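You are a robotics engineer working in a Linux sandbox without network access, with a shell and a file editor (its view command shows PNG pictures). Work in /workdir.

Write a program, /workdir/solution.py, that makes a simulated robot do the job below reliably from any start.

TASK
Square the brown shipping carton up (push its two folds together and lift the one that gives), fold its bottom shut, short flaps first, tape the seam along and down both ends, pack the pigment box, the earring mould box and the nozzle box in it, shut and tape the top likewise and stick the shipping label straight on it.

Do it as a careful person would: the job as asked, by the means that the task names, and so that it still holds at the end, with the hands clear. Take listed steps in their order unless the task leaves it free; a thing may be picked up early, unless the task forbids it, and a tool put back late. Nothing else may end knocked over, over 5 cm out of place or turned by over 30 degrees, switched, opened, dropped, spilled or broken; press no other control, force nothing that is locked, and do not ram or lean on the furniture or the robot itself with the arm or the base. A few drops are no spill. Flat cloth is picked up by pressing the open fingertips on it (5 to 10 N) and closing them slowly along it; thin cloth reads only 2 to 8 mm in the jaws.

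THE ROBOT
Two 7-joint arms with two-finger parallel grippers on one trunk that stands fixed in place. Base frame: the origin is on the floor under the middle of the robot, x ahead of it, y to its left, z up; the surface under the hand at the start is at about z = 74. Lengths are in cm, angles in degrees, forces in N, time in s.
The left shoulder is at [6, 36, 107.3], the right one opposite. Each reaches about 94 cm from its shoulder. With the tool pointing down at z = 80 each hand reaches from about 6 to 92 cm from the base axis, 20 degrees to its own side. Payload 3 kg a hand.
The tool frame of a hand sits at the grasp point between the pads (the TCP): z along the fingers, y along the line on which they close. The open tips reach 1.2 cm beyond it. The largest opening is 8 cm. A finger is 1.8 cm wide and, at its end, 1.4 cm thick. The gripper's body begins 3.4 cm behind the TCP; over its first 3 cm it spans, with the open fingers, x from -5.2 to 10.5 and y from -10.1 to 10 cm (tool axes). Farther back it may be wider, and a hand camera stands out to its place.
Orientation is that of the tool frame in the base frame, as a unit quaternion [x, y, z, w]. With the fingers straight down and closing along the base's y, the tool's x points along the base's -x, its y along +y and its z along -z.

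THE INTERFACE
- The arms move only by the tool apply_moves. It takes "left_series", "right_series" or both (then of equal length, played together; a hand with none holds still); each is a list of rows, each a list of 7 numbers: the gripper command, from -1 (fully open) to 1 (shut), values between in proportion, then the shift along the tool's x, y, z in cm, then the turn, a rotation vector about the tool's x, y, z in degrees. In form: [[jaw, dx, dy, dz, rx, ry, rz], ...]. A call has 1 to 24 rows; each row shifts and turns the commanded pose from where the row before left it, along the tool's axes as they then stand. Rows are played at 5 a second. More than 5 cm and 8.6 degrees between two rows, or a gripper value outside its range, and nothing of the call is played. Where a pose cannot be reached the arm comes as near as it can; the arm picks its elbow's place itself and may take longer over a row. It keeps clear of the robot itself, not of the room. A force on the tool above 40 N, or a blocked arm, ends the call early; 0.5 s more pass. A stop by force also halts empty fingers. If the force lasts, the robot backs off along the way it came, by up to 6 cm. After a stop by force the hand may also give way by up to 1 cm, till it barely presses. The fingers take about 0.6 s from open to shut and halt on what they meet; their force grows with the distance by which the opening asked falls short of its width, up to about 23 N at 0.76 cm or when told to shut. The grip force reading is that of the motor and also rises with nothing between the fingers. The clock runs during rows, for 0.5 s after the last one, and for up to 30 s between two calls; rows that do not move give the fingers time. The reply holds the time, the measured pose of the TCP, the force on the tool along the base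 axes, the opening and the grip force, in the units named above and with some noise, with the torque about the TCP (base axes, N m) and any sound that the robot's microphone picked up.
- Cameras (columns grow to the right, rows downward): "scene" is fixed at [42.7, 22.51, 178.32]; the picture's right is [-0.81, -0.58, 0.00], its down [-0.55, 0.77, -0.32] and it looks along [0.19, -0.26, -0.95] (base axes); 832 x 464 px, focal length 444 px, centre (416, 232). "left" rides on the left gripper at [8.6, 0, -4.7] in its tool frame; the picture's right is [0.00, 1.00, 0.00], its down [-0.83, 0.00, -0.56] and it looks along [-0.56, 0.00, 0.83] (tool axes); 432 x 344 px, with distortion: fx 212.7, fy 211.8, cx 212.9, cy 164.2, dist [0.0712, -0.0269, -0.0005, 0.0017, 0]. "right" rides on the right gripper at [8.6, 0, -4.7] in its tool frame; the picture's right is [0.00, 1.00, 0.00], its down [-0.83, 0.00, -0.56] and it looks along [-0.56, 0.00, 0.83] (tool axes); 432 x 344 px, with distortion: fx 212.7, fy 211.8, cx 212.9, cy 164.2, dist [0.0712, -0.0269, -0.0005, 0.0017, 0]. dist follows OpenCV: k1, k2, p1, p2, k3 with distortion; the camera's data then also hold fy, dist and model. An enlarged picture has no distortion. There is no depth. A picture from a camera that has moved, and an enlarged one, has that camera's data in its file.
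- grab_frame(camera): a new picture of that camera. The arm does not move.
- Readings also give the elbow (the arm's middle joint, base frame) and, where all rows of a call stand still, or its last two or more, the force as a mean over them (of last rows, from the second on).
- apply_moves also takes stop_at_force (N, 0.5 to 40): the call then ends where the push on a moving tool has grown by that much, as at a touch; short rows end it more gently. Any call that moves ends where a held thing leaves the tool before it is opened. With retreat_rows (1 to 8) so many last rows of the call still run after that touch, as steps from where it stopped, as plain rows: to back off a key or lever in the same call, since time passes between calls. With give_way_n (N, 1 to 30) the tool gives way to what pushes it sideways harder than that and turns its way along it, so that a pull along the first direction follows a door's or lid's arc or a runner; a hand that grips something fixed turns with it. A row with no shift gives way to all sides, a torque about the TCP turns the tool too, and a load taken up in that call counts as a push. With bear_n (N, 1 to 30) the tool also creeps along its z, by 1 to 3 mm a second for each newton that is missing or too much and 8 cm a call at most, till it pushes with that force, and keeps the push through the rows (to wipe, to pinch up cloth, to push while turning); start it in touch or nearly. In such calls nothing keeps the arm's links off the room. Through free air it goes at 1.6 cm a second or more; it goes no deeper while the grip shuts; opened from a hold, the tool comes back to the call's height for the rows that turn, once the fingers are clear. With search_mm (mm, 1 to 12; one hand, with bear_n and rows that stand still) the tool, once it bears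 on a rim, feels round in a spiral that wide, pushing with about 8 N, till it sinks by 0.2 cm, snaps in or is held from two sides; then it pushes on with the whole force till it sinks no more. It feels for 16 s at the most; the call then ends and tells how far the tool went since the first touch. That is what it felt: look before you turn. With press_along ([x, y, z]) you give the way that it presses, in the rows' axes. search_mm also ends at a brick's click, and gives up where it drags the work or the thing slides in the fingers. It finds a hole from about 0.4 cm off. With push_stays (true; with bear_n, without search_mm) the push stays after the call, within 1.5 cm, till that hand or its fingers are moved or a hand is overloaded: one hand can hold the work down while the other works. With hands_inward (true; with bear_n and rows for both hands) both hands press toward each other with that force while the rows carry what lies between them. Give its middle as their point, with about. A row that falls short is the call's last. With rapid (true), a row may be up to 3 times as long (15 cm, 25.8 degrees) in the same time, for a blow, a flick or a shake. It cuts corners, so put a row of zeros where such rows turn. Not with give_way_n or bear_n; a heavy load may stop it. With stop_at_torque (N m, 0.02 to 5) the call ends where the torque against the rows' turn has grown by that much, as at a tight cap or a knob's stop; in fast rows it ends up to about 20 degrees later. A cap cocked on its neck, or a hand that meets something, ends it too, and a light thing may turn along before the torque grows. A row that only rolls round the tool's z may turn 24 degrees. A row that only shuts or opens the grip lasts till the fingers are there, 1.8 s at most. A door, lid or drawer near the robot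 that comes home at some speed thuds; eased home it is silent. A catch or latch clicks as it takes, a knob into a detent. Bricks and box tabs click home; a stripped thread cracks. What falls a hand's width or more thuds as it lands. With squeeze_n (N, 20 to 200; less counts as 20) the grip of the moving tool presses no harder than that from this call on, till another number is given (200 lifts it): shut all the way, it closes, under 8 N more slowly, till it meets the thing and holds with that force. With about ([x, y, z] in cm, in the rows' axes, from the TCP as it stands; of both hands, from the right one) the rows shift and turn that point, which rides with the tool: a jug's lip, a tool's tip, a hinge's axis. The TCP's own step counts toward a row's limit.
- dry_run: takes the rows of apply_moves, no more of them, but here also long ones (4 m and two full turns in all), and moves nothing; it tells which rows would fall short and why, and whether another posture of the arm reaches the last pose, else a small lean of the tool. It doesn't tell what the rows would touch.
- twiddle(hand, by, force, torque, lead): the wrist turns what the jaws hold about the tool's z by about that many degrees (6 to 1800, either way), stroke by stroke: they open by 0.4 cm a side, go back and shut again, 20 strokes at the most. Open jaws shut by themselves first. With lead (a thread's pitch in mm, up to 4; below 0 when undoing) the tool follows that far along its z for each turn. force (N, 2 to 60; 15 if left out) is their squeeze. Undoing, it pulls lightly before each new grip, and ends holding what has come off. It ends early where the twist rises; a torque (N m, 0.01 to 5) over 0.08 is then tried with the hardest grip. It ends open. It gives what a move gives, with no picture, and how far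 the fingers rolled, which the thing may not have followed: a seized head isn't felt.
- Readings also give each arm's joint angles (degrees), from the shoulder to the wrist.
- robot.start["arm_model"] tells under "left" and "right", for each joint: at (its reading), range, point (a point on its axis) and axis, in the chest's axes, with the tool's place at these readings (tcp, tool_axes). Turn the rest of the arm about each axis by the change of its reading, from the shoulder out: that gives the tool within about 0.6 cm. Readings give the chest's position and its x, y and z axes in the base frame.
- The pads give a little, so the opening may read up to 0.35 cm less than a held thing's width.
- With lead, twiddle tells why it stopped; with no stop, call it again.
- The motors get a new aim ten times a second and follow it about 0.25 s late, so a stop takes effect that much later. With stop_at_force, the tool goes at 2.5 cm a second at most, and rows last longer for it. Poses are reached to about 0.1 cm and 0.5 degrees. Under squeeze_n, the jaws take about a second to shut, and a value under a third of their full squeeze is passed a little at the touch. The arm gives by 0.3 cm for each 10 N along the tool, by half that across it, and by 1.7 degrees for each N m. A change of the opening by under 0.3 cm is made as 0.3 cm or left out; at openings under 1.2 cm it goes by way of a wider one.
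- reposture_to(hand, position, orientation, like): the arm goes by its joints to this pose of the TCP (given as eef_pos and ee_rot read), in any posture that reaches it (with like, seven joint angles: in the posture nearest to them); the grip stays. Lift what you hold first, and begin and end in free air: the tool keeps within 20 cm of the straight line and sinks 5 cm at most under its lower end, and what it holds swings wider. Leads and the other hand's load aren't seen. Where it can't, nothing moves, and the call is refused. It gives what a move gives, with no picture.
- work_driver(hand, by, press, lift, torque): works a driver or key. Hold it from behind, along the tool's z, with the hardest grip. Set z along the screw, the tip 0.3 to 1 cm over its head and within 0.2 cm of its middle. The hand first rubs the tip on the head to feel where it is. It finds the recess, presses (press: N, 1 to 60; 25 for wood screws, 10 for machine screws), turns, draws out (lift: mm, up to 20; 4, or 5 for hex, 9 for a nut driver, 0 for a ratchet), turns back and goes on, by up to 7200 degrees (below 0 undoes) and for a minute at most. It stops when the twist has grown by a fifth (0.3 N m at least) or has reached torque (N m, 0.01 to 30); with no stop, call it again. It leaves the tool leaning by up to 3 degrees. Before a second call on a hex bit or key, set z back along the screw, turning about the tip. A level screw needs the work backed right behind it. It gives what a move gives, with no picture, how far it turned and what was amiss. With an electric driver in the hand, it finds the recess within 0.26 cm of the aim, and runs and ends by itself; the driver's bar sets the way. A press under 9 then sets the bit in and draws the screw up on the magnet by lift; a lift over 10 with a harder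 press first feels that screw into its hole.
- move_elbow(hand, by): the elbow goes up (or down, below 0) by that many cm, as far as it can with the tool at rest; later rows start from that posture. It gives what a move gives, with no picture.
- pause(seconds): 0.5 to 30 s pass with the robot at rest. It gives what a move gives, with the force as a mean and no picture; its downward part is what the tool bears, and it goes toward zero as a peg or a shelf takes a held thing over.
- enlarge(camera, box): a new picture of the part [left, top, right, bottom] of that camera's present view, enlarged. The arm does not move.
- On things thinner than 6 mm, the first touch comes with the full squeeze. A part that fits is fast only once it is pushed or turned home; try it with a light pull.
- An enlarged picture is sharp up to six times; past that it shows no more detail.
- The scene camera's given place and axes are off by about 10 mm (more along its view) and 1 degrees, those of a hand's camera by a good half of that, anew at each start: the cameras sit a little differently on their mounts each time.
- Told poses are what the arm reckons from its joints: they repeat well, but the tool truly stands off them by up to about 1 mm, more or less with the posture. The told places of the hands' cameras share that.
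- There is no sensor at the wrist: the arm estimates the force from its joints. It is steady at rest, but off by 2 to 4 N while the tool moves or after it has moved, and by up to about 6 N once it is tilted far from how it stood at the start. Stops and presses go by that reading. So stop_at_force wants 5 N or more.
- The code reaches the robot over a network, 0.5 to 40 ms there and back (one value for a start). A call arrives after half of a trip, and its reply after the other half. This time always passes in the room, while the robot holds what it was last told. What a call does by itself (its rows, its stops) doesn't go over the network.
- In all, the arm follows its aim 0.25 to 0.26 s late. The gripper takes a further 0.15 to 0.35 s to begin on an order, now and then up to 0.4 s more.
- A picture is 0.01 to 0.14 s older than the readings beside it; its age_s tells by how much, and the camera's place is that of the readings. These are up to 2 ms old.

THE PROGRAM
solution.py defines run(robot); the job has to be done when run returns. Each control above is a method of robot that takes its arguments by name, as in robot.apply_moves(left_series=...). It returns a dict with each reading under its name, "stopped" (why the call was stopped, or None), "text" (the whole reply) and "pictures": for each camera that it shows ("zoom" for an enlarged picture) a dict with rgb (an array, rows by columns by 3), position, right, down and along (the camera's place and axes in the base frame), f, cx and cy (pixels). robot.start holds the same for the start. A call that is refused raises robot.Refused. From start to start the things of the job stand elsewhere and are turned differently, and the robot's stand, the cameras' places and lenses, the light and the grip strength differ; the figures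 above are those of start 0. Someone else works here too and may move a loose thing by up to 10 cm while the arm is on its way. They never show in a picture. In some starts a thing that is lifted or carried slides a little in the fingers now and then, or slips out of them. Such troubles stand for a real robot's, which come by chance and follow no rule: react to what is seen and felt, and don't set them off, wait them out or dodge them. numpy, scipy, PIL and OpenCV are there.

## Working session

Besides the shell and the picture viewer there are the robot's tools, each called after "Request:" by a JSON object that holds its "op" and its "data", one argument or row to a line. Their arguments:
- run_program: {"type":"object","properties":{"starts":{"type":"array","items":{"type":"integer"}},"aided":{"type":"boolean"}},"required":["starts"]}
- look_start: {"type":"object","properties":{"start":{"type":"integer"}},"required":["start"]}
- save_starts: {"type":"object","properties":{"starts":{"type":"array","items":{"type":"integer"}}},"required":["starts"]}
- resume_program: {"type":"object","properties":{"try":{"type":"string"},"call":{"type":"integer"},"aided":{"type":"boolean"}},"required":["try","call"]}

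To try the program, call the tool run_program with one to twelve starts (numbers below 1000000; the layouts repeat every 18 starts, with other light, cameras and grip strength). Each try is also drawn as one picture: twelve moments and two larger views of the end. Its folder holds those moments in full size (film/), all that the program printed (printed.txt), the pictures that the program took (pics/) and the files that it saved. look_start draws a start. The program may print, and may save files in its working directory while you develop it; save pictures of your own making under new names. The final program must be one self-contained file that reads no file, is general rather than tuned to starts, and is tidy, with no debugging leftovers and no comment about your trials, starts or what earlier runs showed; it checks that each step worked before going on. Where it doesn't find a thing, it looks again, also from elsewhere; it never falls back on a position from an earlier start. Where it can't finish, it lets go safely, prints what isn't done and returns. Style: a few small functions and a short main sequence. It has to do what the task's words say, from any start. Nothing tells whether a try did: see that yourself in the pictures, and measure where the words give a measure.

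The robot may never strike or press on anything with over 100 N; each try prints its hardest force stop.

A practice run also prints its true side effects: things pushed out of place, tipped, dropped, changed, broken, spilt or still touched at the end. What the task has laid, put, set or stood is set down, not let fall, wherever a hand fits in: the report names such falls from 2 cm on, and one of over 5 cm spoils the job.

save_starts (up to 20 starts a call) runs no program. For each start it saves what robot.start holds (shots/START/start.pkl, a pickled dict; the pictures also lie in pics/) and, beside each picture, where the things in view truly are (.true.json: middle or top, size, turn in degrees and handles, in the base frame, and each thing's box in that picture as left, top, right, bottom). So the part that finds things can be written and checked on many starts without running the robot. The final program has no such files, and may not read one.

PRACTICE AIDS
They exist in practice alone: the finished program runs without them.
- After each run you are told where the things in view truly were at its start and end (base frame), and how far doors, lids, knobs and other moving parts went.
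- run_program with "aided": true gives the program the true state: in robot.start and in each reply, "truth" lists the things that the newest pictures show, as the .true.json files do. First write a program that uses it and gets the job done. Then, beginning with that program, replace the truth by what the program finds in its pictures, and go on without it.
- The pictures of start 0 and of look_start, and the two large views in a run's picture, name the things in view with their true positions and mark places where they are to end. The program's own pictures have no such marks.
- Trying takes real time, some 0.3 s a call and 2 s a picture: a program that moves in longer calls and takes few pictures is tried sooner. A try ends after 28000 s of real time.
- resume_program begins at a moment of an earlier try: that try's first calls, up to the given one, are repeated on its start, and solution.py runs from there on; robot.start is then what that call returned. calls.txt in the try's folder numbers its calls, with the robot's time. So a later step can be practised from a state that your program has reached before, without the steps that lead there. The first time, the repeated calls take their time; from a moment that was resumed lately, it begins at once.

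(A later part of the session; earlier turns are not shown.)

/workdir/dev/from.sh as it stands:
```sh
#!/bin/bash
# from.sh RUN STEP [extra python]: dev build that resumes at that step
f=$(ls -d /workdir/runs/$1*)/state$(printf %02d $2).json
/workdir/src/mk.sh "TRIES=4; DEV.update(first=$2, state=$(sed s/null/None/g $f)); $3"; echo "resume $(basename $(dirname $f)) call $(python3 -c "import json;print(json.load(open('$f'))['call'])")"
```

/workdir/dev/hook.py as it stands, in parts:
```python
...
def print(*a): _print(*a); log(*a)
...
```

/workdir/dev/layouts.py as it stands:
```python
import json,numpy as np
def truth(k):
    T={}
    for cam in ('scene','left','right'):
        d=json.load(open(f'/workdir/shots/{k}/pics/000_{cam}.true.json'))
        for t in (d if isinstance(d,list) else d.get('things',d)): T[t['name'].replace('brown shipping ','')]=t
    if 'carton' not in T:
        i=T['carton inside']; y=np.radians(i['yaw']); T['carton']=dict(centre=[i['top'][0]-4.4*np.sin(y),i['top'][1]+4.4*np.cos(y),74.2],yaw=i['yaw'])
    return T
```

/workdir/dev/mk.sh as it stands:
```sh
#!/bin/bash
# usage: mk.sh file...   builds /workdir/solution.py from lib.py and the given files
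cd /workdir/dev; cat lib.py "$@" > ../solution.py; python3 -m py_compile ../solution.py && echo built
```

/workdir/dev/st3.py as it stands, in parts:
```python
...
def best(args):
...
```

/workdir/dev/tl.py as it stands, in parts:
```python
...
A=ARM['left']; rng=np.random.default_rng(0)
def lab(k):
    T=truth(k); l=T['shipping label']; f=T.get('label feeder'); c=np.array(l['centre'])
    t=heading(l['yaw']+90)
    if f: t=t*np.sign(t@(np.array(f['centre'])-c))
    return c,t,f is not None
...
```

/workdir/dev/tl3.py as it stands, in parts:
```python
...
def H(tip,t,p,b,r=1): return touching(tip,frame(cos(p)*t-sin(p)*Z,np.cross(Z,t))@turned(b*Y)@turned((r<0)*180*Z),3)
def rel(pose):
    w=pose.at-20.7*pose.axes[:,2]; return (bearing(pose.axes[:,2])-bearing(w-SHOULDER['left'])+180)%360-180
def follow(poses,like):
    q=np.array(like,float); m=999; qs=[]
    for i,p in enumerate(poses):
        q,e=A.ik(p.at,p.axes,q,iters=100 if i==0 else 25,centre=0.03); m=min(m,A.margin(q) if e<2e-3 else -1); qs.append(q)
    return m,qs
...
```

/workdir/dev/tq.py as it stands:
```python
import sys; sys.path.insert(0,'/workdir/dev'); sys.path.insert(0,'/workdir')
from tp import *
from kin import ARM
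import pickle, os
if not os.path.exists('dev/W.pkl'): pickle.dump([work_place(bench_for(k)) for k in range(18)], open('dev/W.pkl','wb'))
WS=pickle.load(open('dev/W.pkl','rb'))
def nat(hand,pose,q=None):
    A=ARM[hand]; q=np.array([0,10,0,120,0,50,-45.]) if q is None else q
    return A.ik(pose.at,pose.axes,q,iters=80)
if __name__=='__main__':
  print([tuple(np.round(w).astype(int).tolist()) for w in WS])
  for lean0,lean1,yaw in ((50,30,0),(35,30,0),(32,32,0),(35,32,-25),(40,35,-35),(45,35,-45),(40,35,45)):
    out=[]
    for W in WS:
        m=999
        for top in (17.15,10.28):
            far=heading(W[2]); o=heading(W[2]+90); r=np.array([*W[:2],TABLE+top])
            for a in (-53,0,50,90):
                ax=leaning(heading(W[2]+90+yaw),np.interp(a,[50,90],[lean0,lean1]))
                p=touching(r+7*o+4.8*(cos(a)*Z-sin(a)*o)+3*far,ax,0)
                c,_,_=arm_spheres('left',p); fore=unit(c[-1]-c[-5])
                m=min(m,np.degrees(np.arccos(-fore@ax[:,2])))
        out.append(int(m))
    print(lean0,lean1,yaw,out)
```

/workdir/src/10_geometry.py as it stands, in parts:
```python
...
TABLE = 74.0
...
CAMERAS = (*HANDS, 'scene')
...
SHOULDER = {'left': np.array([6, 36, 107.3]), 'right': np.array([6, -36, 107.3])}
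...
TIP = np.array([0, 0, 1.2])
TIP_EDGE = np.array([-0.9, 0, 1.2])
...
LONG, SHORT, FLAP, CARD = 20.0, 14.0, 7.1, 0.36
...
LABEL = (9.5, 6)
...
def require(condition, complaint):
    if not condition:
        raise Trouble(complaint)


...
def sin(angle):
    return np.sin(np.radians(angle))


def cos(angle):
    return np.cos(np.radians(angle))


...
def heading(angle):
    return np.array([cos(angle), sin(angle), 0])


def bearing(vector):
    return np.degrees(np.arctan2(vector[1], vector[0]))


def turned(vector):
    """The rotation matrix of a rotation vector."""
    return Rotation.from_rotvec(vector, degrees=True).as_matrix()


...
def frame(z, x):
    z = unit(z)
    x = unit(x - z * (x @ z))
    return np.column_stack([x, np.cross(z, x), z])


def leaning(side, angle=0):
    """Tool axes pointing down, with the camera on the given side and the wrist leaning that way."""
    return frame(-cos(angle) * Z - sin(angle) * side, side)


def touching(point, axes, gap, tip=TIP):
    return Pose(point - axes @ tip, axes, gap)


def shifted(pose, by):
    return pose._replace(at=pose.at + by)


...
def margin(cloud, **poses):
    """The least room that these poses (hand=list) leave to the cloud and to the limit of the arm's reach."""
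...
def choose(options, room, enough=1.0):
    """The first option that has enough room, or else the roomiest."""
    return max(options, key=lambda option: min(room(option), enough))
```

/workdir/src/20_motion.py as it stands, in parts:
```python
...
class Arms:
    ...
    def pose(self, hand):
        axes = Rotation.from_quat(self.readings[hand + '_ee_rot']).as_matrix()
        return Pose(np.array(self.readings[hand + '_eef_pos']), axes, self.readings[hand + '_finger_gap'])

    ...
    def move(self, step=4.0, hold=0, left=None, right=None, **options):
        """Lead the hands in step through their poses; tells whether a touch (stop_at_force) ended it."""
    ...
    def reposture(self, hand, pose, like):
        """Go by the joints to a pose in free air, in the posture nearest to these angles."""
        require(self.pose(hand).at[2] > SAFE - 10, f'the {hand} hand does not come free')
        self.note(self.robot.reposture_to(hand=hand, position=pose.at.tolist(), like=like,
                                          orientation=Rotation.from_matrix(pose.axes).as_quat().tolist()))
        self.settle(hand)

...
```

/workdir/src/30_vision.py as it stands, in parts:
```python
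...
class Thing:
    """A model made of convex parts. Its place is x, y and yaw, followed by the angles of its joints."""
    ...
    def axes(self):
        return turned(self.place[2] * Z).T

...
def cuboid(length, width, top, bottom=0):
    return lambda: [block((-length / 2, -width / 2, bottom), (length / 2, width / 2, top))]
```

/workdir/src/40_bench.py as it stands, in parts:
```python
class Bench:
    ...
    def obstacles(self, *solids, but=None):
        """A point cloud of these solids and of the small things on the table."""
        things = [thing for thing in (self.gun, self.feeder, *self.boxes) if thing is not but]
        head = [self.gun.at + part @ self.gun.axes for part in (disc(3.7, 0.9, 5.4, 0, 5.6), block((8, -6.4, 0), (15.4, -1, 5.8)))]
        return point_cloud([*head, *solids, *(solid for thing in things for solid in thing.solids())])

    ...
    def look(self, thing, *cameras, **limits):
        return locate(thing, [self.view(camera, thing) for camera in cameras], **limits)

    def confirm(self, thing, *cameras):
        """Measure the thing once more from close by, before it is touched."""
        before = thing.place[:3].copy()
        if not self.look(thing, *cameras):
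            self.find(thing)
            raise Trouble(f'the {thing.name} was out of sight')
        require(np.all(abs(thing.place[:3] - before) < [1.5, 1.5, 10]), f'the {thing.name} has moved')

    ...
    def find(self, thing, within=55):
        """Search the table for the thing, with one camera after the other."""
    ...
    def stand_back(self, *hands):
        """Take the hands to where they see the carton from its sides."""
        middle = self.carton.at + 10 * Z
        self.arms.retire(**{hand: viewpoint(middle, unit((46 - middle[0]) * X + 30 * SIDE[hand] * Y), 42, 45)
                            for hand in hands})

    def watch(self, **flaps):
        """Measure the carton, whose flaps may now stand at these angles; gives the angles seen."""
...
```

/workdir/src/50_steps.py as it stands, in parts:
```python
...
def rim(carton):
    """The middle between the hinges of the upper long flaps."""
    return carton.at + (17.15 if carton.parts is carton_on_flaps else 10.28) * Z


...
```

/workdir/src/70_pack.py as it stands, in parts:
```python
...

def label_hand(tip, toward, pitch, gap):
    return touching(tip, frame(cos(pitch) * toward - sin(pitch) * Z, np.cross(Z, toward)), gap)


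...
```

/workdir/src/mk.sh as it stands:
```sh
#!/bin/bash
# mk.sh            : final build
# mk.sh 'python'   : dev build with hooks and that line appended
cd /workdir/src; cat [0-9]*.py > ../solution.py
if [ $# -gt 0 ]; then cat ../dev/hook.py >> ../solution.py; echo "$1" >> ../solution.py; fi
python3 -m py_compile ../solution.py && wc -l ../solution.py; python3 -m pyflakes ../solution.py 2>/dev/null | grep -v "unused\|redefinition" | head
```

```bash
cd /workdir && cat > dev/tl5.py <<'E'
import sys; sys.path.insert(0,'/workdir/dev'); sys.path.insert(0,'/workdir')
sys.argv.append('50')
from tl3 import *
def one(k):
    c,t,ok=lab(k); o='%2d'%k
    for beta in (-60,-45,-30,-15,0,15,30,45,60):
        pk=H(c-3.4*t,t,P,beta); r=rel(pk); d=np.linalg.norm(pk.at-20.7*pk.axes[:,2]-SHOULDER['left'])
        path=[H(c+(a-3.4)*t+u*Z,t,P,beta,r) for a,u in ((10,24),(4,12),(-1.8,4),(-1.8,.4),(0,0),(-1,2),(1,6),(10,24))]
        m,qs=follow(path,[0,20,0,130,-100,50,40] if r>0 else [0,20,0,130,100,50,-40])
        way=1 if beta<=30 else -1
        W=WS[k]; far=way*heading(W[2]); top=np.array([*W[:2],TABLE+10.46])+3.5*heading(W[2]+90)
        lay=[H(top+a*far+u*Z,far,p,beta,r) for a,u,p in ((-1.6,22,35),(-1.6,5.7,35),(-3.2,1.7,50),(-8,4.2,50))]
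        r2=rel(lay[2]); m2,q2=follow(lay,[0,20,0,110,-70*np.sign(r2),40,30 if r*r2>0 else -150] if r2>0 else [20,40,0,110,100,60,-40 if r<0 else -200])
        o+=' |%4.0f %2.0f %2.0f %2.0f'%(r,d,m,m2)
    return o
if __name__=='__main__':
    for o in Pool(2).map(one,range(18)): print(o)
E
python3 dev/tl5.py 50
```

```text
 0 |-121 69 48 -1 |-109 63 58 16 | -92 58 55 46 | -71 53 47 57 | -44 48 44 51 | -15 45 20 46 |  11 44  4 36 |  33 44 22  1 |  51 47 37 -1
 1 | -92 29 -1 24 | -74 24 -1 47 | -45 20 -1 61 |  -6 18 -1 59 |  35 20 -1 52 |  70 24 -1 42 |  95 29 -1 -1 | 112 34  9 -1 | 123 40 20 -1
 2 |-106 52 42 -1 | -92 47 33 21 | -73 42 27 49 | -48 38 26 60 | -17 36 12 54 |  15 35  6 52 |  43 37 24 40 |  66 40 24  2 |  82 44 29 -1
 3 | -77 53 46  9 | -61 49 42  1 | -40 46 39 45 | -14 45 15 41 |  16 46 24 40 |  45 48 43 25 |  70 52 45 -1 |  88 57 52 -1 | 102 62 57 -1
 4 | -62 49 39 -1 | -45 45 35 16 | -23 44 17 46 |   4 44 -1 62 |  33 46 43 58 |  61 50 43 50 |  84 55 48 36 | 101 60 58  1 | 114 65 53 -1
 5 | -67 52 44 -1 | -50 48 42 14 | -28 46 25 44 |  -2 46 -1 56 |  27 47 40 57 |  55 51 45 49 |  79 55 50 35 |  96 60 59  1 | 109 65 52 -1
 6 | -64 56 54  6 | -47 53 45  1 | -26 51 29 42 |  -1 51 -1 45 |  28 53 42 46 |  56 56 55 36 |  78 61 61 -1 |  96 66 54 -1 | 109 71 44 -1
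 7 | -53 34 14 -1 | -32 31 12 16 |  -6 31 -1 45 |  23 32  6 63 |  52 36 21 59 |  79 41 24 50 | 101 46 32 37 | 117 52 42  1 | 128 57 54 -1
 8 | -42 35 17 -1 | -21 33  2 15 |   4 33 -1 45 |  31 35 26 59 |  59 40 26 54 |  85 45 31 46 | 106 50 39 29 | 121 56 51  1 | 132 61 57  2
 9 | -86 38 17 -1 | -69 33 12 23 | -45 29 12 51 | -14 28 -1 61 |  21 28  1 60 |  53 31 13 52 |  79 36 15 40 |  98 41 22  1 | 111 46 31 -1
10 | -88 48 35 -1 | -73 43 29 23 | -51 39 27 46 | -24 37 17 43 |   8 37 -1 36 |  39 39 29 -1 |  65 42 28 -1 |  84 47 33 -1 |  99 52 41 -1
11 |-117 67 51 -1 |-105 61 60 17 | -88 56 51 47 | -65 51 44 58 | -38 47 43 51 |  -9 44 -1 47 |  17 44 10 37 |  39 45 29  1 |  57 48 39 -1
12 |-102 53 43 -1 | -88 48 35 19 | -68 43 29 48 | -43 39 29 59 | -12 37  9 52 |  19 37 13 50 |  47 39 27 37 |  69 43 28  1 |  85 47 33 -1
13 | -60 43 29 -1 | -41 39 27 26 | -18 38  5 53 |  10 39 -1 62 |  40 41 33 56 |  67 46 34 47 |  90 51 40 32 | 107 56 50  2 | 119 61 57 -1
14 | -49 51 38 -1 | -31 49 23 14 | -10 49  8 46 |  16 50 29 52 |  44 53 53 47 |  70 58 56 37 |  92 63 60 -1 | 108 68 51 -1 | 120 74 39 -1
15 | -98 44 26 -1 | -83 38 19 28 | -62 34 15 51 | -34 31 17 58 |  -0 29 -1 59 |  33 31 17 55 |  62 34 15 44 |  83 38 18 -1 |  98 43 26 -1
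16 | -31 47 16 -1 | -13 46  1 20 |   9 47 15 48 |  33 50 46 57 |  60 54 52 52 |  85 60 59 43 | 105 65 58 -1 | 120 71 47  1 | 132 76 -1 -1
17 |-112 46 30 10 | -98 40 21 36 | -80 35 14 48 | -54 31 12 57 | -21 28  3 63 |  14 27 -1 56 |  45 29 10 45 |  69 32 10 -1 |  86 37 15 -1
```

```bash
cd /workdir && cat > dev/tl6.py <<'E'
import sys; sys.path.insert(0,'/workdir/dev'); sys.path.insert(0,'/workdir')
sys.argv.append('50')
import tl, tl3
from tl3 import *
tl.A=tl3.A=A=ARM['right']
for k in (1,9):
  c,t,ok=lab(k)
  for beta in (0,15,30,45):
    for roll in (1,-1):
        path=[H(c+(a-3.4)*t+u*Z,t,50,beta,roll) for a,u in ((10,24),(4,12),(-1.8,4),(-1.8,.4),(0,0),(-1,2),(1,6),(10,24))]
        m,qs=follow(path,[40,30,0,100,60,20,-45 if roll<0 else 100]); pts=A.fk(qs[3])[2]
        seg=np.linspace(pts[3],pts[5],20); d=np.linalg.norm(seg[:,:2]-[12,0],axis=1).min()
        print(k,beta,roll,'m %.0f'%m,np.round(qs[3]).astype(int),'elbow',np.round(pts[3]),'wrist',np.round(pts[5]),'pole %.0f'%d)
E
python3 dev/tl6.py 50
```

```text
1 0 1 m -1 [131  93 -76  92  70  42 118] elbow [ -8.  -7. 104.] wrist [16. 22. 94.] pole 11
1 0 -1 m 45 [103  52 -37  97 -23  24   1] elbow [  4.  -7. 121.] wrist [22. 20. 99.] pole 3
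1 15 1 m 1 [121  69 -53  99  68  10 111] elbow [ -5.  -6. 114.] wrist [17. 19. 92.] pole 9
1 15 -1 m 32 [106  54 -42 106 -10  -1 -10] elbow [  3.  -6. 121.] wrist [24. 15. 95.] pole 2
1 30 1 m 5 [ 72  50   6 103  45 -28  90] elbow [ 14.  -8. 121.] wrist [18. 17. 91.] pole 3
1 30 -1 m 10 [ 87  50 -16 109  21 -23 -54] elbow [ 10.  -7. 121.] wrist [22. 13. 90.] pole 2
1 45 1 m -1 [ 36  63  43 108  18 -32  80] elbow [ 28. -13. 116.] wrist [20. 14. 89.] pole 11
1 45 -1 m -1 [ 47  56  27 109  10 -32 -79] elbow [ 24. -11. 119.] wrist [22. 12. 87.] pole 11
9 0 1 m -1 [116  95 -78  82  69  44 118] elbow [ -1.  -4. 103.] wrist [26. 23. 94.] pole 6
9 0 -1 m 40 [ 92  58 -35  86 -17  26  -7] elbow [ 10.  -6. 118.] wrist [31. 21. 98.] pole 2
9 15 1 m 1 [109  74 -54  90  66  13 112] elbow [  2.  -4. 112.] wrist [26. 20. 92.] pole 4
9 15 -1 m 35 [ 93  57 -37  96  -7   2 -17] elbow [ 10.  -6. 119.] wrist [32. 16. 95.] pole 3
9 30 1 m 12 [ 67  55   2  92  50 -21  85] elbow [ 17.  -8. 119.] wrist [27. 19. 91.] pole 8
9 30 -1 m 15 [ 77  54 -15  99  18 -18 -55] elbow [ 15.  -7. 119.] wrist [30. 14. 90.] pole 7
9 45 1 m -1 [ 30  67  45  97  21 -32  71] elbow [ 30. -15. 114.] wrist [29. 16. 90.] pole 17
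9 45 -1 m -1 [ 37  62  33  99  13 -32 -90] elbow [ 28. -14. 116.] wrist [30. 14. 88.] pole 17
```

View /workdir/shots/1/pics/000_scene.png

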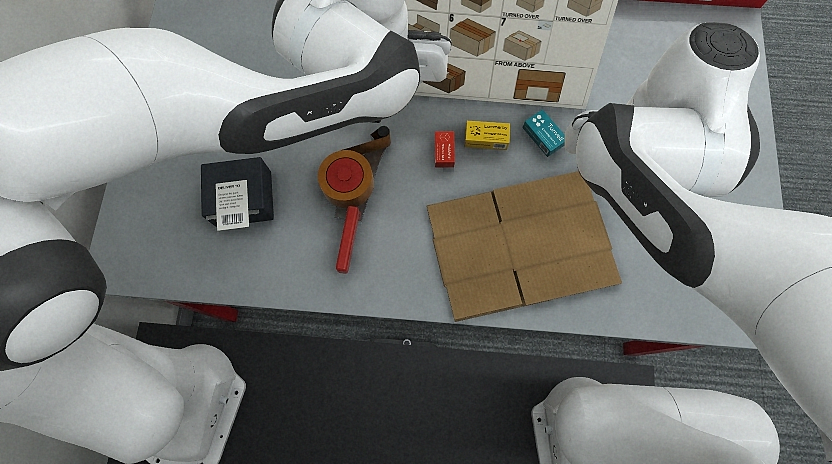

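```bash
cd /workdir && cat > dev/tl7.py <<'E'
import sys; sys.path.insert(0,'/workdir/dev'); sys.path.insert(0,'/workdir')
sys.argv.append('50')
from tl3 import *
def anysol(pose,n,zmin=92):
    out=[]
    for i in range(n):
        q,e=A.ik(pose.at,pose.axes,rng.uniform(A.lim[:,0]*.8,A.lim[:,1]*.8),iters=90,centre=0.1)
        if e<2e-3 and A.fk(q)[2][3][2]>zmin: out.append(q)
    return sorted(out,key=lambda q:-A.margin(q))
def one(a):
    P,beta=a; c,t,ok=lab(1); best=(-2,None,0)
    for roll in (1,-1):
        path=[H(c+(a-3.4)*t+u*Z,t,P,beta,roll) for a,u in ((-1.8,.4),(-1.8,4),(4,12),(10,24),(1,6),(0,0))]
        for q in anysol(path[0],12)[:3]:
            m,qs=follow(path,q)
            if m>best[0]: best=(m,q,roll)
    W=WS[1]; o=''
    for way in (1,-1):
        far=way*heading(W[2]); top=np.array([*W[:2],TABLE+10.46])+3.5*heading(W[2]+90)
        S_=anysol(H(top-3.2*far+1.7*Z,far,50,beta,best[2]),14,100); o+=' way %d: %s'%(way,'-' if not S_ else '%.0f %s'%(A.margin(S_[0]),np.round(S_[0]).astype(int)))
    return '%d %3d m %.0f roll %d %s'%(P,beta,best[0],best[2],None if best[1] is None else np.round(best[1]).astype(int))+o
if __name__=='__main__':
    for o in Pool(2).map(one,[(P,b) for P in (45,60) for b in (-75,-60,-45,0,30,45,60)]): print(o)
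E
python3 dev/tl7.py 50
```

```text
45 -75 m 9 roll -1 [-137  -57  119  162  102  129  -49] way 1: 11 [ 114   46  -49  122 -153   42  -21] way -1: -
45 -60 m -1 roll 1 [  74  -71 -146  152 -141  -21  -45] way 1: 16 [ 125   62  -64  110 -148   12 -191] way -1: -
45 -45 m 2 roll 1 [-126   75   36  163 -142    2  -53] way 1: 33 [   6   57   66  121 -131   73   71] way -1: -
45   0 m -1 roll -1 [-35 -67 129 172 157  22  49] way 1: 51 [  41   48   38   90  -66   82 -133] way -1: 56 [ 19  43  31  97  23  55 -26]
45  30 m -1 roll 1 [ 102   47  -36  153  131  -24 -125] way 1: 27 [ 71  72  -5  36 -23 113  22] way -1: 27 [ -13   60   61  121  -18    7 -182]
45  45 m 11 roll -1 [ 135  -51 -105  160  -91  109 -128] way 1: - way -1: 47 [   9   40   46  114  110   14 -106]
45  60 m 23 roll -1 [ -38   66   71  149  -84  129 -122] way 1: - way -1: 21 [  13   36   38  118  143   30 -136]
60 -75 m 10 roll -1 [ 47  60 -64 161 102 130 -33] way 1: 10 [ -51  -65  117  119 -154   33    0] way -1: -
60 -60 m -1 roll 1 [  40  -80 -140  171  -72   27 -111] way 1: 17 [  33   33   33  123 -141   53  102] way -1: -
60 -45 m -1 roll 1 [  69  -62 -134  160 -144   -3  -19] way 1: 33 [   6   57   66  121 -131   73   71] way -1: -
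60   0 m -1 roll 1 [  33   -7  -30  170 -141   17   64] way 1: 58 [ 81  41 -14  93 -34  63  34] way -1: 27 [  -5   64   62   97  -17   54 -182]
60  30 m 3 roll 1 [108 -32 -88 169 -92  72  31] way 1: 27 [ 71  72  -6  36 -22 113  22] way -1: 7 [ 157  -85 -108  115  -72   25 -148]
60  45 m 13 roll -1 [ 125  -61 -100  159  -91  112 -144] way 1: - way -1: 31 [  -5   57   65  109  115   -2 -127]
60  60 m 24 roll -1 [ 138  -66 -107  148  -81  124 -137] way 1: - way -1: 21 [  36   29   15  120  143   37 -123]
```

```bash
cd /workdir && python3 - <<'E'
p='src/70_pack.py'
s=open(p).read(); a=s.index('def label_hand')
s=s[:a]+'''def label_hand(tip, toward, pitch, gap, swing, roll=0):
    """The jaws on both faces of a label that points that way and down, with the wrist swung aside."""
    axes = frame(cos(pitch) * toward - sin(pitch) * Z, np.cross(Z, toward))
    return touching(tip - 0.6 * abs(sin(swing)) * axes[:, 2], axes @ turned(swing * Y) @ turned(roll * Z), gap)


def left_wrist(pose):
    """The wrist's distance from the shoulder, and by what angle the tool points to the left of the arm."""
    wrist = pose.at - 20.7 * pose.axes[:, 2] - SHOULDER['left']
    return np.linalg.norm(wrist), (bearing(pose.axes[:, 2]) - bearing(wrist) + 180) % 360 - 180


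def bend_left_wrist(arms, pose):
    """Go to a pose in free air with the wrist bent sideways, so that the tool can lie flat."""
    camera_left = np.cross(pose.axes[:, 2], pose.axes[:, 0])[2] > 0
    arms.reposture('left', pose, [5, 25, 10, 125, -100 * np.sign(left_wrist(pose)[1]), 45, 40 if camera_left else -90])


def label_spot(carton, way, ahead, up):
    """A point over the left flap, from the middle of the label, which is laid away from the robot (1) or toward it."""
    return rim(carton) + np.array([way * (ahead - 2.5), 3.5, CARD / 2 + up]) @ carton.axes


def take_label(bench):
    """Pinch the end that overhangs the feeder and peel the label off; gives the way to lay it, the swing and the roll."""
    arms, carton, cloud = bench.arms, bench.carton, bench.obstacles(but=bench.feeder)
    bench.find(bench.feeder)
    label = Thing('label', 'white', cuboid(*LABEL, 7.55, 7.45), bench.feeder.place)
    bench.find(label, 7)

    def at(ahead, up, gap, *grip):
        toward = label.axes[0] * np.sign(label.axes[0] @ (bench.feeder.at - label.at))
        return label_hand(label.at + (ahead - 3.4) * toward + (7.5 + up) * Z, toward, 50, gap, *grip)

    def room(option):
        way, swing = option
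        taking, laying = at(0, 0, 3, swing), label_hand(label_spot(carton, way, -3, 2), way * carton.axes[0], 50, 0, swing)
        distance, aside = left_wrist(taking)
        return min(distance - 32, (abs(aside) - 35) / 5, margin(cloud, left=[taking, laying]) - 1)
    way, swing = choose([(1, 0), (1, 15), (1, -15), (1, -30), (1, 30), (-1, 55)], room)
    grip = swing, 0 if left_wrist(at(0, 0, 3, swing))[1] > 0 else 180
    bend_left_wrist(arms, at(10, 25, 3.2, *grip))
    arms.move(hold=1, left=at(1, 12, 3.2, *grip))
    bench.confirm(label, 'left')
    arms.move(2, left=[at(-2, 4, 3.2, *grip), at(-2, 0.4, 3.2, *grip)])
    arms.move(0.7, 2, left=at(0, 0, 3.2, *grip))
    arms.grip('left', 0, squeeze_n=200)
    arms.move(0.4, left=at(-1, 2, 0, *grip))
    arms.move(0.7, left=[at(1, 6, 0, *grip), at(3, 14, 0, *grip)])
    arms.move(left=at(10, 25, 0, *grip))
    return way, grip


def stick_label(bench):
    """Lay the label along the left flap; the right hand holds it while the left lets go, and wipes it down."""
    arms, carton = bench.arms, bench.carton
    way, grip = take_label(bench)

    def giver(ahead, up, pitch, gap=0):
        return label_hand(label_spot(carton, way, ahead, up), way * carton.axes[0], pitch, gap, *grip)

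    def wiper(ahead, up):
        return touching(label_spot(carton, way, ahead, up), leaning(-carton.axes[1], 45), 8, TIP + [0.9, 4.7 * way, 0])
    bend_left_wrist(arms, giver(-1.6, 22, 35))
    bench.stand_back('right')
    bench.look(carton, 'right', 'scene')
    arms.move(left=giver(-1.6, 8, 35))
    arms.move(0.6, 2, left=[giver(-1.6, 5.7, 35), giver(-2.4, 4.2, 40), giver(-2.9, 2.7, 45), giver(-3.2, 1.7, 50)])
    arms.move(right=[shifted(wiper(3.5, 10), -8 * carton.axes[1]), wiper(3.5, 2)])
    arms.move(0.5, 2, right=wiper(3.5, -0.6))
    arms.grip('left', 1.3)
    arms.move(0.5, left=[giver(-5, 2.1, 50, 1.3), giver(-8, 4.2, 50, 1.3)])
    arms.move(left=shifted(giver(-10, 16, 50, 1.3), 10 * carton.axes[1]))
    arms.move(1, right=[wiper(-4.2, -0.6), wiper(-4.2, 2)])
    bench.watch()
    label = Thing('label', 'white', cuboid(*LABEL, 10.55, 10.45), [*label_spot(carton, way, 0, 0)[:2], carton.place[2]])
    require(bench.look(label, *CAMERAS, within=4), 'the label is not seen on the carton')
    require(abs(label.place[2] - carton.place[2]) < 6, 'the label is not straight')
'''
open(p,'w').write(s)
E
dev/from.sh 074 21 "TRIES=1"
```

```text
1278 ../solution.py
resume 074_start4 call 509
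```

Request:
{"op": "resume_program", "data": {
  "try": "074_start4",
  "call": 509,
  "aided": true
}}

```text
start 4: the program ran to its end; ended at 962 s after 29 calls; force stops 0; side effects: po pigments was dropped, not set down; pigment box was let fall 26 cm into its place; earring mould box was let fall 2 cm into its place; picture: runs/075_start4/film.png
truly, at the start (base frame, cm): brown shipping carton middle [58.5, -15.3, 74.2], turned -77.0 degrees; pigment box middle [83.0, -12.2, 75.7], turned 79.0 degrees; brown shipping carton inside top [54.2, -16.3, 81.3], turned -77.0 degrees; earring mould box middle [85.4, -32.0, 75.5], turned -9.0 degrees; nozzle box middle [79.3, -2.0, 75.4], turned -169.0 degrees; shipping label middle [66.6, 38.1, 81.5], turned -64.0 degrees; brown shipping carton back bottom flap middle [53.1, -30.8, 75.1], turned to 0.0 degrees (shut 90.0, open 0.0); brown shipping carton back wall middle [61.6, -29.0, 75.1], turned to 178.0 degrees (shut 90.0, open 0.0); brown shipping carton back top flap middle [70.0, -27.1, 75.1], turned to 0.0 degrees (shut 90.0, open 0.0); brown shipping carton front bottom flap middle [50.1, -17.2, 74.2], turned to 0.0 degrees (shut 90.0, open 0.0); brown shipping carton left bottom flap middle [49.8, -14.2, 74.8], turned to 0.0 degrees (shut 90.0, open 0.0); brown shipping carton left wall middle [57.9, -12.4, 74.8], turned to 2.0 degrees (shut 90.0, open 0.0); red tape gun middle [68.0, 17.7, 76.9], turned -4.0 degrees; brown shipping carton front top flap middle [67.0, -13.4, 74.2], turned to 0.0 degrees (shut 90.0, open 0.0); brown shipping carton left top flap middle [65.9, -10.6, 74.8], turned to 0.0 degrees (shut 90.0, open 0.0); label feeder middle [69.8, 39.6, 77.7],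 turned -64.0 degrees
truly, at the end (base frame, cm): brown shipping carton middle [57.6, -11.8, 79.2], turned 14.0 degrees; shipping label middle [56.1, -16.1, 84.5], turned -75.0 degrees
truly, parts that move: brown shipping carton back bottom flap turns from 90 (shut) to 0 (open) degrees: 0 at the start, 0 to 90.1 on the way, 90 at the end; brown shipping carton back wall turns from 90 (shut) to 0 (open) degrees: 178 at the start, 91 to 178 on the way, 91 at the end; brown shipping carton back top flap turns from 90 (shut) to 0 (open) degrees: 0 at the start, -52.8 to 90.3 on the way, 90.3 at the end; brown shipping carton front bottom flap turns from 90 (shut) to 0 (open) degrees: 0 at the start, 0 to 90.1 on the way, 90 at the end; brown shipping carton left bottom flap turns from 90 (shut) to 0 (open) degrees: 0 at the start, 0 to 89.7 on the way, 89.7 at the end; brown shipping carton left wall turns from 90 (shut) to 0 (open) degrees: 2 at the start, 2 to 89 on the way, 89 at the end; brown shipping carton front top flap turns from 90 (shut) to 0 (open) degrees: 0 at the start, -53.5 to 90.3 on the way, 90.3 at the end; brown shipping carton left top flap turns from 90 (shut) to 0 (open) degrees: 0 at the start, 0 to 95.8 on the way, 89.9 at the end
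Trying to stick the label on: a hand could not get where it had to
While backing off: a hand could not get where it had to
FAILED stick the label on
```

```bash
cd /workdir && cut -c1-200 runs/075_start4/log.txt; head -22 runs/075_start4/joints.txt
```

```text
== 21 stick the label on call 509 t 908
  L1 label f q0.86 [ 71  40 -65] err  
  L2 label q0.95 [67 38 25] err [ 0.41 -0.07 -0.65] 
  L3 label q0.65 [67 38 25] err [ 0.13  0.15 -1.02] 
   . 517 grip:225 l[ 1  2 31]
   . 522 travel:237 l[2 0 4]
   . 523 reposture:243 l[2 1 5]
  L4 carton q0.99 [ 60 -19  14  90  81  89  83  89] err [ 0.15 -0.06 -0.47] 
   . 527 stick_label:1120 l[4 2 4]
   . 529 stick_label:1122 l[ 3 -2  3] r[-8  6 30]
   . 530 grip:225 r[-7  1 28]
   . 531 stick_label:1124 r[-6  2 27]
   . 532 stick_label:1125 r[-8  1 26] left hand out of reach, approached as far as the arm can: row 3 (row 3: the arm would meet the other arm; short by 0.6 cm and 0.0 degrees)
Trying to stick the label on: a hand could not get where it had to
   . 533 <lambda>:1139 r[-4  2 19] left hand out of reach, approached as far as the arm can: row 1 (row 1: the arm would meet the other arm; short by 0.6 cm and 0.0 degrees)
While backing off: a hand could not get where it had to
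   . 537 reposture:243 r[ 0  0 -5]
FAILED stick the label on
512 reposture:243 -46 15 51 112 -66 47 -14 | -31 -45 0 157 0 68 -31 |
513 take_label:1095 -40 15 46 129 -82 42 9 | -31 -45 0 157 0 68 -31 |
515 take_label:1097 -36 30 42 130 -102 48 27 | -31 -45 0 157 0 68 -31 |
516 take_label:1098 -35 32 40 127 -102 48 26 | -31 -45 0 157 0 68 -31 |
517 grip:225 -35 31 41 127 -103 48 27 | -31 -45 0 157 0 68 -31 |
518 take_label:1100 -36 28 42 129 -99 47 24 | -31 -45 0 157 0 68 -31 |
519 take_label:1101 -43 15 48 126 -80 42 4 | -31 -45 0 157 0 68 -31 |
520 take_label:1102 -46 15 51 112 -65 46 -15 | -31 -45 0 157 0 68 -31 |
521 reposture:243 47 32 18 83 -66 83 14 | -31 -45 0 157 0 68 -31 |
522 travel:237 47 32 18 83 -66 83 14 | -3 -20 -1 135 11 60 -75 |
523 reposture:243 47 32 18 83 -66 83 14 | 20 -22 -23 136 1 60 -67 |
526 stick_label:1119 48 42 15 85 -70 77 25 | 20 -22 -23 136 1 60 -67 |
527 stick_label:1120 43 46 19 83 -61 71 18 | 20 -22 -23 135 1 60 -67 |
528 stick_label:1121 43 46 19 84 -61 71 18 | 26 33 -18 105 63 66 -133 |
529 stick_label:1122 43 46 19 83 -61 71 18 | 28 33 -19 106 62 61 -132 |
530 grip:225 43 46 19 84 -61 71 18 | 28 34 -19 106 62 61 -132 |
531 stick_label:1124 45 42 21 87 -59 74 20 | 28 34 -19 106 62 61 -132 |
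532 stick_label:1125 40 22 24 106 -54 72 19 | 28 34 -19 106 62 61 -132 |
533 <lambda>:1139 40 23 24 105 -54 73 18 | 27 34 -19 105 62 63 -132 |
534 rise:232 40 16 25 102 -49 78 11 | 27 19 -22 102 53 77 -120 |
535 travel:237 1 -52 -29 156 -23 73 -10 | -10 -40 -23 157 -12 64 -23 |
536 reposture:243 -31 -45 0 157 0 68 -31 | -10 -40 -23 157 -12 64 -23 |
```

```bash
cd /workdir && ls runs/075_start4/film runs/075_start4/pics | grep -v json | tr '\n' ' '; python3 - <<'E'
import cv2, numpy as np, glob
r='runs/075_start4/'
a=cv2.imread(r+'L003.jpg'); f=sorted(glob.glob(r+'film/*.png')); print(cv2.imread(f[0]).shape)
b=cv2.imread(f[-1]); h,w=b.shape[:2]
b=cv2.resize(b[int(h*.3):int(h*.75),int(w*.15):int(w*.8)],None,fx=1,fy=1); b=cv2.resize(b,(int(b.shape[1]*344/b.shape[0]),344))
cv2.imwrite('pics/t.png',np.hstack([a,b]))
E
grep -n "def take_label" -A16 dev/l1.py | cut -c1-200
```

```text
runs/075_start4/film: 00_757s.png 01_800s.png 02_800s.png 03_844s.png 04_888s.png 05_908s.png 06_908s.png 07_908s.png 08_908s.png 09_934s.png 10_934s.png 11_962s.png  runs/075_start4/pics: 567_scene.png 568_scene.png 569_scene.png 572_left.png 582_right.png 583_scene.png (400, 640, 3)
6:def take_label(b, L, d):
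7-    tip = L - 3.4 * d; j = jaw_for(3.2); sync(b)
8-    b.move(left=[label_hand(tip - 6 * d + 20 * Z, d, 35, j), label_hand(tip - 4 * d + .4 * Z, d, 35, j)]); b.move(left=label_hand(tip, d, 35, j), step=1, hold=2); ltruth(b, 'at')
9-    b.grip('left', 1, rows=5); ltruth(b, 'shut')
10-    b.move(left=label_hand(tip - 1 * d + 2 * Z, d, 35, 1), step=.4, hold=2); ltruth(b, 'up2')
11-    b.move(left=label_hand(tip + 1 * d + 6 * Z, d, 35, 1), step=.6, hold=2); ltruth(b, 'up6')
12-    b.move(left=label_hand(tip + 1 * d + 14 * Z, d, 35, 1), step=1, hold=2); ltruth(b, 'up14'); look_at(b, 'left', tip + 4 * d + 12 * Z, 120)
13-def lay_label(b, W, t, high, pitch=50):
14-    """t: from the gripped end toward the free end"""
15-    top = W + high * Z; H = lambda dt, dz, p=pitch, jaw=1: label_hand(top + dt * t + dz * Z, t, p, jaw)
16-    def log(tag):
17-        b.shot(); b.shot('left'); L = b.truth['shipping label']; print(tag, 'label t %.1f s %.1f' % ((L['centre'] - top) @ t, (L['centre'] - top) @ np.cross(Z, t)), L['yaw'], L['tilt'], np.array(L[
18-    sync(b); b.move(left=[H(-2, 18, 35), H(-1.6, 8, 35)], hold=2); log('above')
19-    b.move(left=[H(-1.6, 5.5, 35), H(-2.4, 4, 40)], step=.6, hold=2); log('touch')
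20-    b.move(left=[H(-2.9, 2.5, 45), H(-3.2, 1.5)], step=.5, hold=2); log('low')
21-    b.move(left=H(-3.2, 1.5, pitch, jaw_for(1.3)), hold=4); log('open')
22-    b.move(left=[H(-5, 1.9, pitch, jaw_for(1.3)), H(-8, 4, pitch, jaw_for(1.3))], step=.5, hold=2); log('away')
```

View /workdir/pics/t.png

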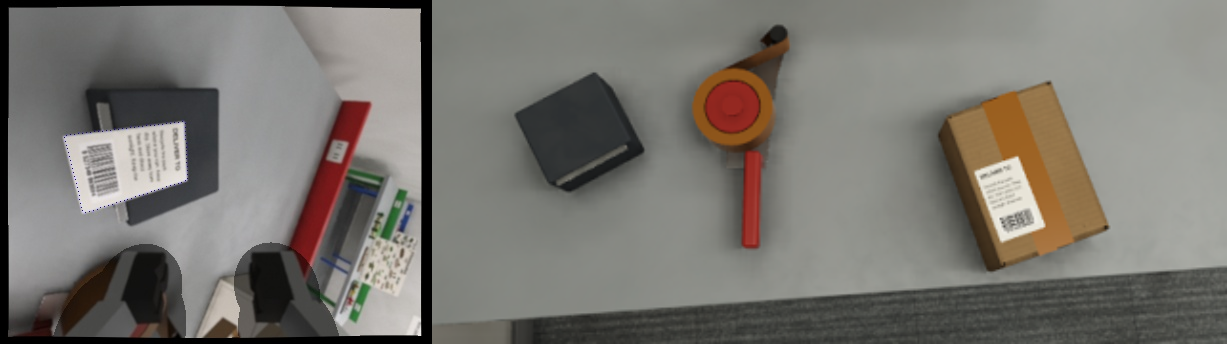

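```bash
cd /workdir && python3 - <<'E'
import sys; sys.path.insert(0,'dev'); from ed import sub
sub('70',"""    arms.move(0.7, 2, left=at(0, 0, 3.2, *grip))
    arms.grip('left', 0, squeeze_n=200)
    arms.move(0.4, left=at(-1, 2, 0, *grip))
    arms.move(0.7, left=[at(1, 6, 0, *grip), at(3, 14, 0, *grip)])
""","""    arms.move(0.6, 2, left=[at(0.3, 0.2, 3.2, *grip), at(0.6, 1.2, 2, *grip)])
    arms.grip('left', 0, squeeze_n=200)
    arms.move(0.5, left=[at(0.3, 3, 0, *grip), at(1, 6, 0, *grip), at(3, 14, 0, *grip)])
""")
sub('70',"leaning(-carton.axes[1], 45), 8, TIP + [0.9, 4.7 * way, 0])","leaning(carton.axes[1], -35), 8, TIP_EDGE - 4.7 * way * Y)")
sub('70',"""    arms.move(left=shifted(giver(-10, 16, 50, 1.3), 10 * carton.axes[1]))
""","""    arms.move(left=[shifted(giver(-8, up, 50, 1.3), aside * carton.axes[1]) for aside, up in ((14, 7), (20, 16))])
""")
E
dev/from.sh 074 21 "TRIES=1"
```

```text
1277 ../solution.py
resume 074_start4 call 509
```

Request:
{"op": "resume_program", "data": {
  "try": "074_start4",
  "call": 509,
  "aided": true
}}

```text
start 4: the program ran to its end; ended at 973 s after 38 calls; force stops 0; side effects: po pigments was dropped, not set down; pigment box was let fall 26 cm into its place; earring mould box was let fall 2 cm into its place; picture: runs/076_start4/film.png
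truly, at the start (base frame, cm): brown shipping carton middle [58.5, -15.3, 74.2], turned -77.0 degrees; pigment box middle [83.0, -12.2, 75.7], turned 79.0 degrees; brown shipping carton inside top [54.2, -16.3, 81.3], turned -77.0 degrees; earring mould box middle [85.4, -32.0, 75.5], turned -9.0 degrees; nozzle box middle [79.3, -2.0, 75.4], turned -169.0 degrees; shipping label middle [66.6, 38.1, 81.5], turned -64.0 degrees; brown shipping carton back bottom flap middle [53.1, -30.8, 75.1], turned to 0.0 degrees (shut 90.0, open 0.0); brown shipping carton back wall middle [61.6, -29.0, 75.1], turned to 178.0 degrees (shut 90.0, open 0.0); brown shipping carton back top flap middle [70.0, -27.1, 75.1], turned to 0.0 degrees (shut 90.0, open 0.0); brown shipping carton front bottom flap middle [50.1, -17.2, 74.2], turned to 0.0 degrees (shut 90.0, open 0.0); brown shipping carton left bottom flap middle [49.8, -14.2, 74.8], turned to 0.0 degrees (shut 90.0, open 0.0); brown shipping carton left wall middle [57.9, -12.4, 74.8], turned to 2.0 degrees (shut 90.0, open 0.0); red tape gun middle [68.0, 17.7, 76.9], turned -4.0 degrees; brown shipping carton front top flap middle [67.0, -13.4, 74.2], turned to 0.0 degrees (shut 90.0, open 0.0); brown shipping carton left top flap middle [65.9, -10.6, 74.8], turned to 0.0 degrees (shut 90.0, open 0.0); label feeder middle [69.8, 39.6, 77.7], turned -64.0 degrees
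truly, at the end (base frame, cm): brown shipping carton middle [49.9, -13.0, 79.2], turned 17.0 degrees; shipping label middle [48.3, -17.6, 84.5], turned -74.0 degrees; brown shipping carton left top flap middle [45.7, -21.7, 83.9], turned to 89.9 degrees (shut 90.0, open 0.0); brown shipping carton left wall middle [42.3, -22.8, 79.2], turned to 89.0 degrees (shut 90.0, open 0.0); brown shipping carton back top flap middle [53.2, -23.3, 84.3], turned to 90.3 degrees (shut 90.0, open 0.0); brown shipping carton back wall middle [54.2, -26.7, 79.2], turned to 91.0 degrees (shut 90.0, open 0.0)
truly, parts that move: brown shipping carton back bottom flap turns from 90 (shut) to 0 (open) degrees: 0 at the start, 0 to 0 on the way, 0 at the end; brown shipping carton back wall turns from 90 (shut) to 0 (open) degrees: 178 at the start, 91 to 178 on the way, 91 at the end; brown shipping carton back top flap turns from 90 (shut) to 0 (open) degrees: 0 at the start, 0 to 90.3 on the way, 90.3 at the end; brown shipping carton front bottom flap turns from 90 (shut) to 0 (open) degrees: 0 at the start, 0 to 0 on the way, 0 at the end; brown shipping carton left bottom flap turns from 90 (shut) to 0 (open) degrees: 0 at the start, 0 to 0 on the way, 0 at the end; brown shipping carton left wall turns from 90 (shut) to 0 (open) degrees: 2 at the start, 2 to 89 on the way, 89 at the end; brown shipping carton front top flap turns from 90 (shut) to 0 (open) degrees: 0 at the start, 0 to 90.3 on the way, 90.3 at the end; brown shipping carton left top flap turns from 90 (shut) to 0 (open) degrees: 0 at the start, 0 to 90 on the way, 89.9 at the end
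FINISHED 543
```

```bash
cd /workdir && cut -c1-200 $(ls -d runs/* | tail -1)/log.txt
```

```text
== 21 stick the label on call 509 t 908
  L1 label f q0.86 [ 71  40 -65] err  
  L2 label q0.95 [67 38 25] err [ 0.41 -0.07 -0.67] 
  L3 label q0.67 [67 38 25] err [ 0.13  0.15 -1.02] 
   . 522 travel:237 l[4 1 4]
  L4 carton q0.98 [ 60 -19  13  90  82  89  83  89] err [ 0.15 -0.06 -0.51] 
   . 528 stick_label:1120 l[-6 12  4] r[  7 -13   0]
   . 529 stick_label:1121 r[-2 -3 11]
   . 530 grip:225 r[-1 -3 11]
   . 531 stick_label:1123 r[-1 -3 13]
   . 532 stick_label:1124 r[-1 -2 12]
   . 534 rise:232 l[4 1 4]
  L5 carton q0.97 [ 52 -20  16  91  80  89  80  89] err [ 0.09 -0.11 -0.65] 
  L6 label q0.98 [ 48 -18  16] err [ 0.03 -0.07 -0.18] 
FINISHED 543
```

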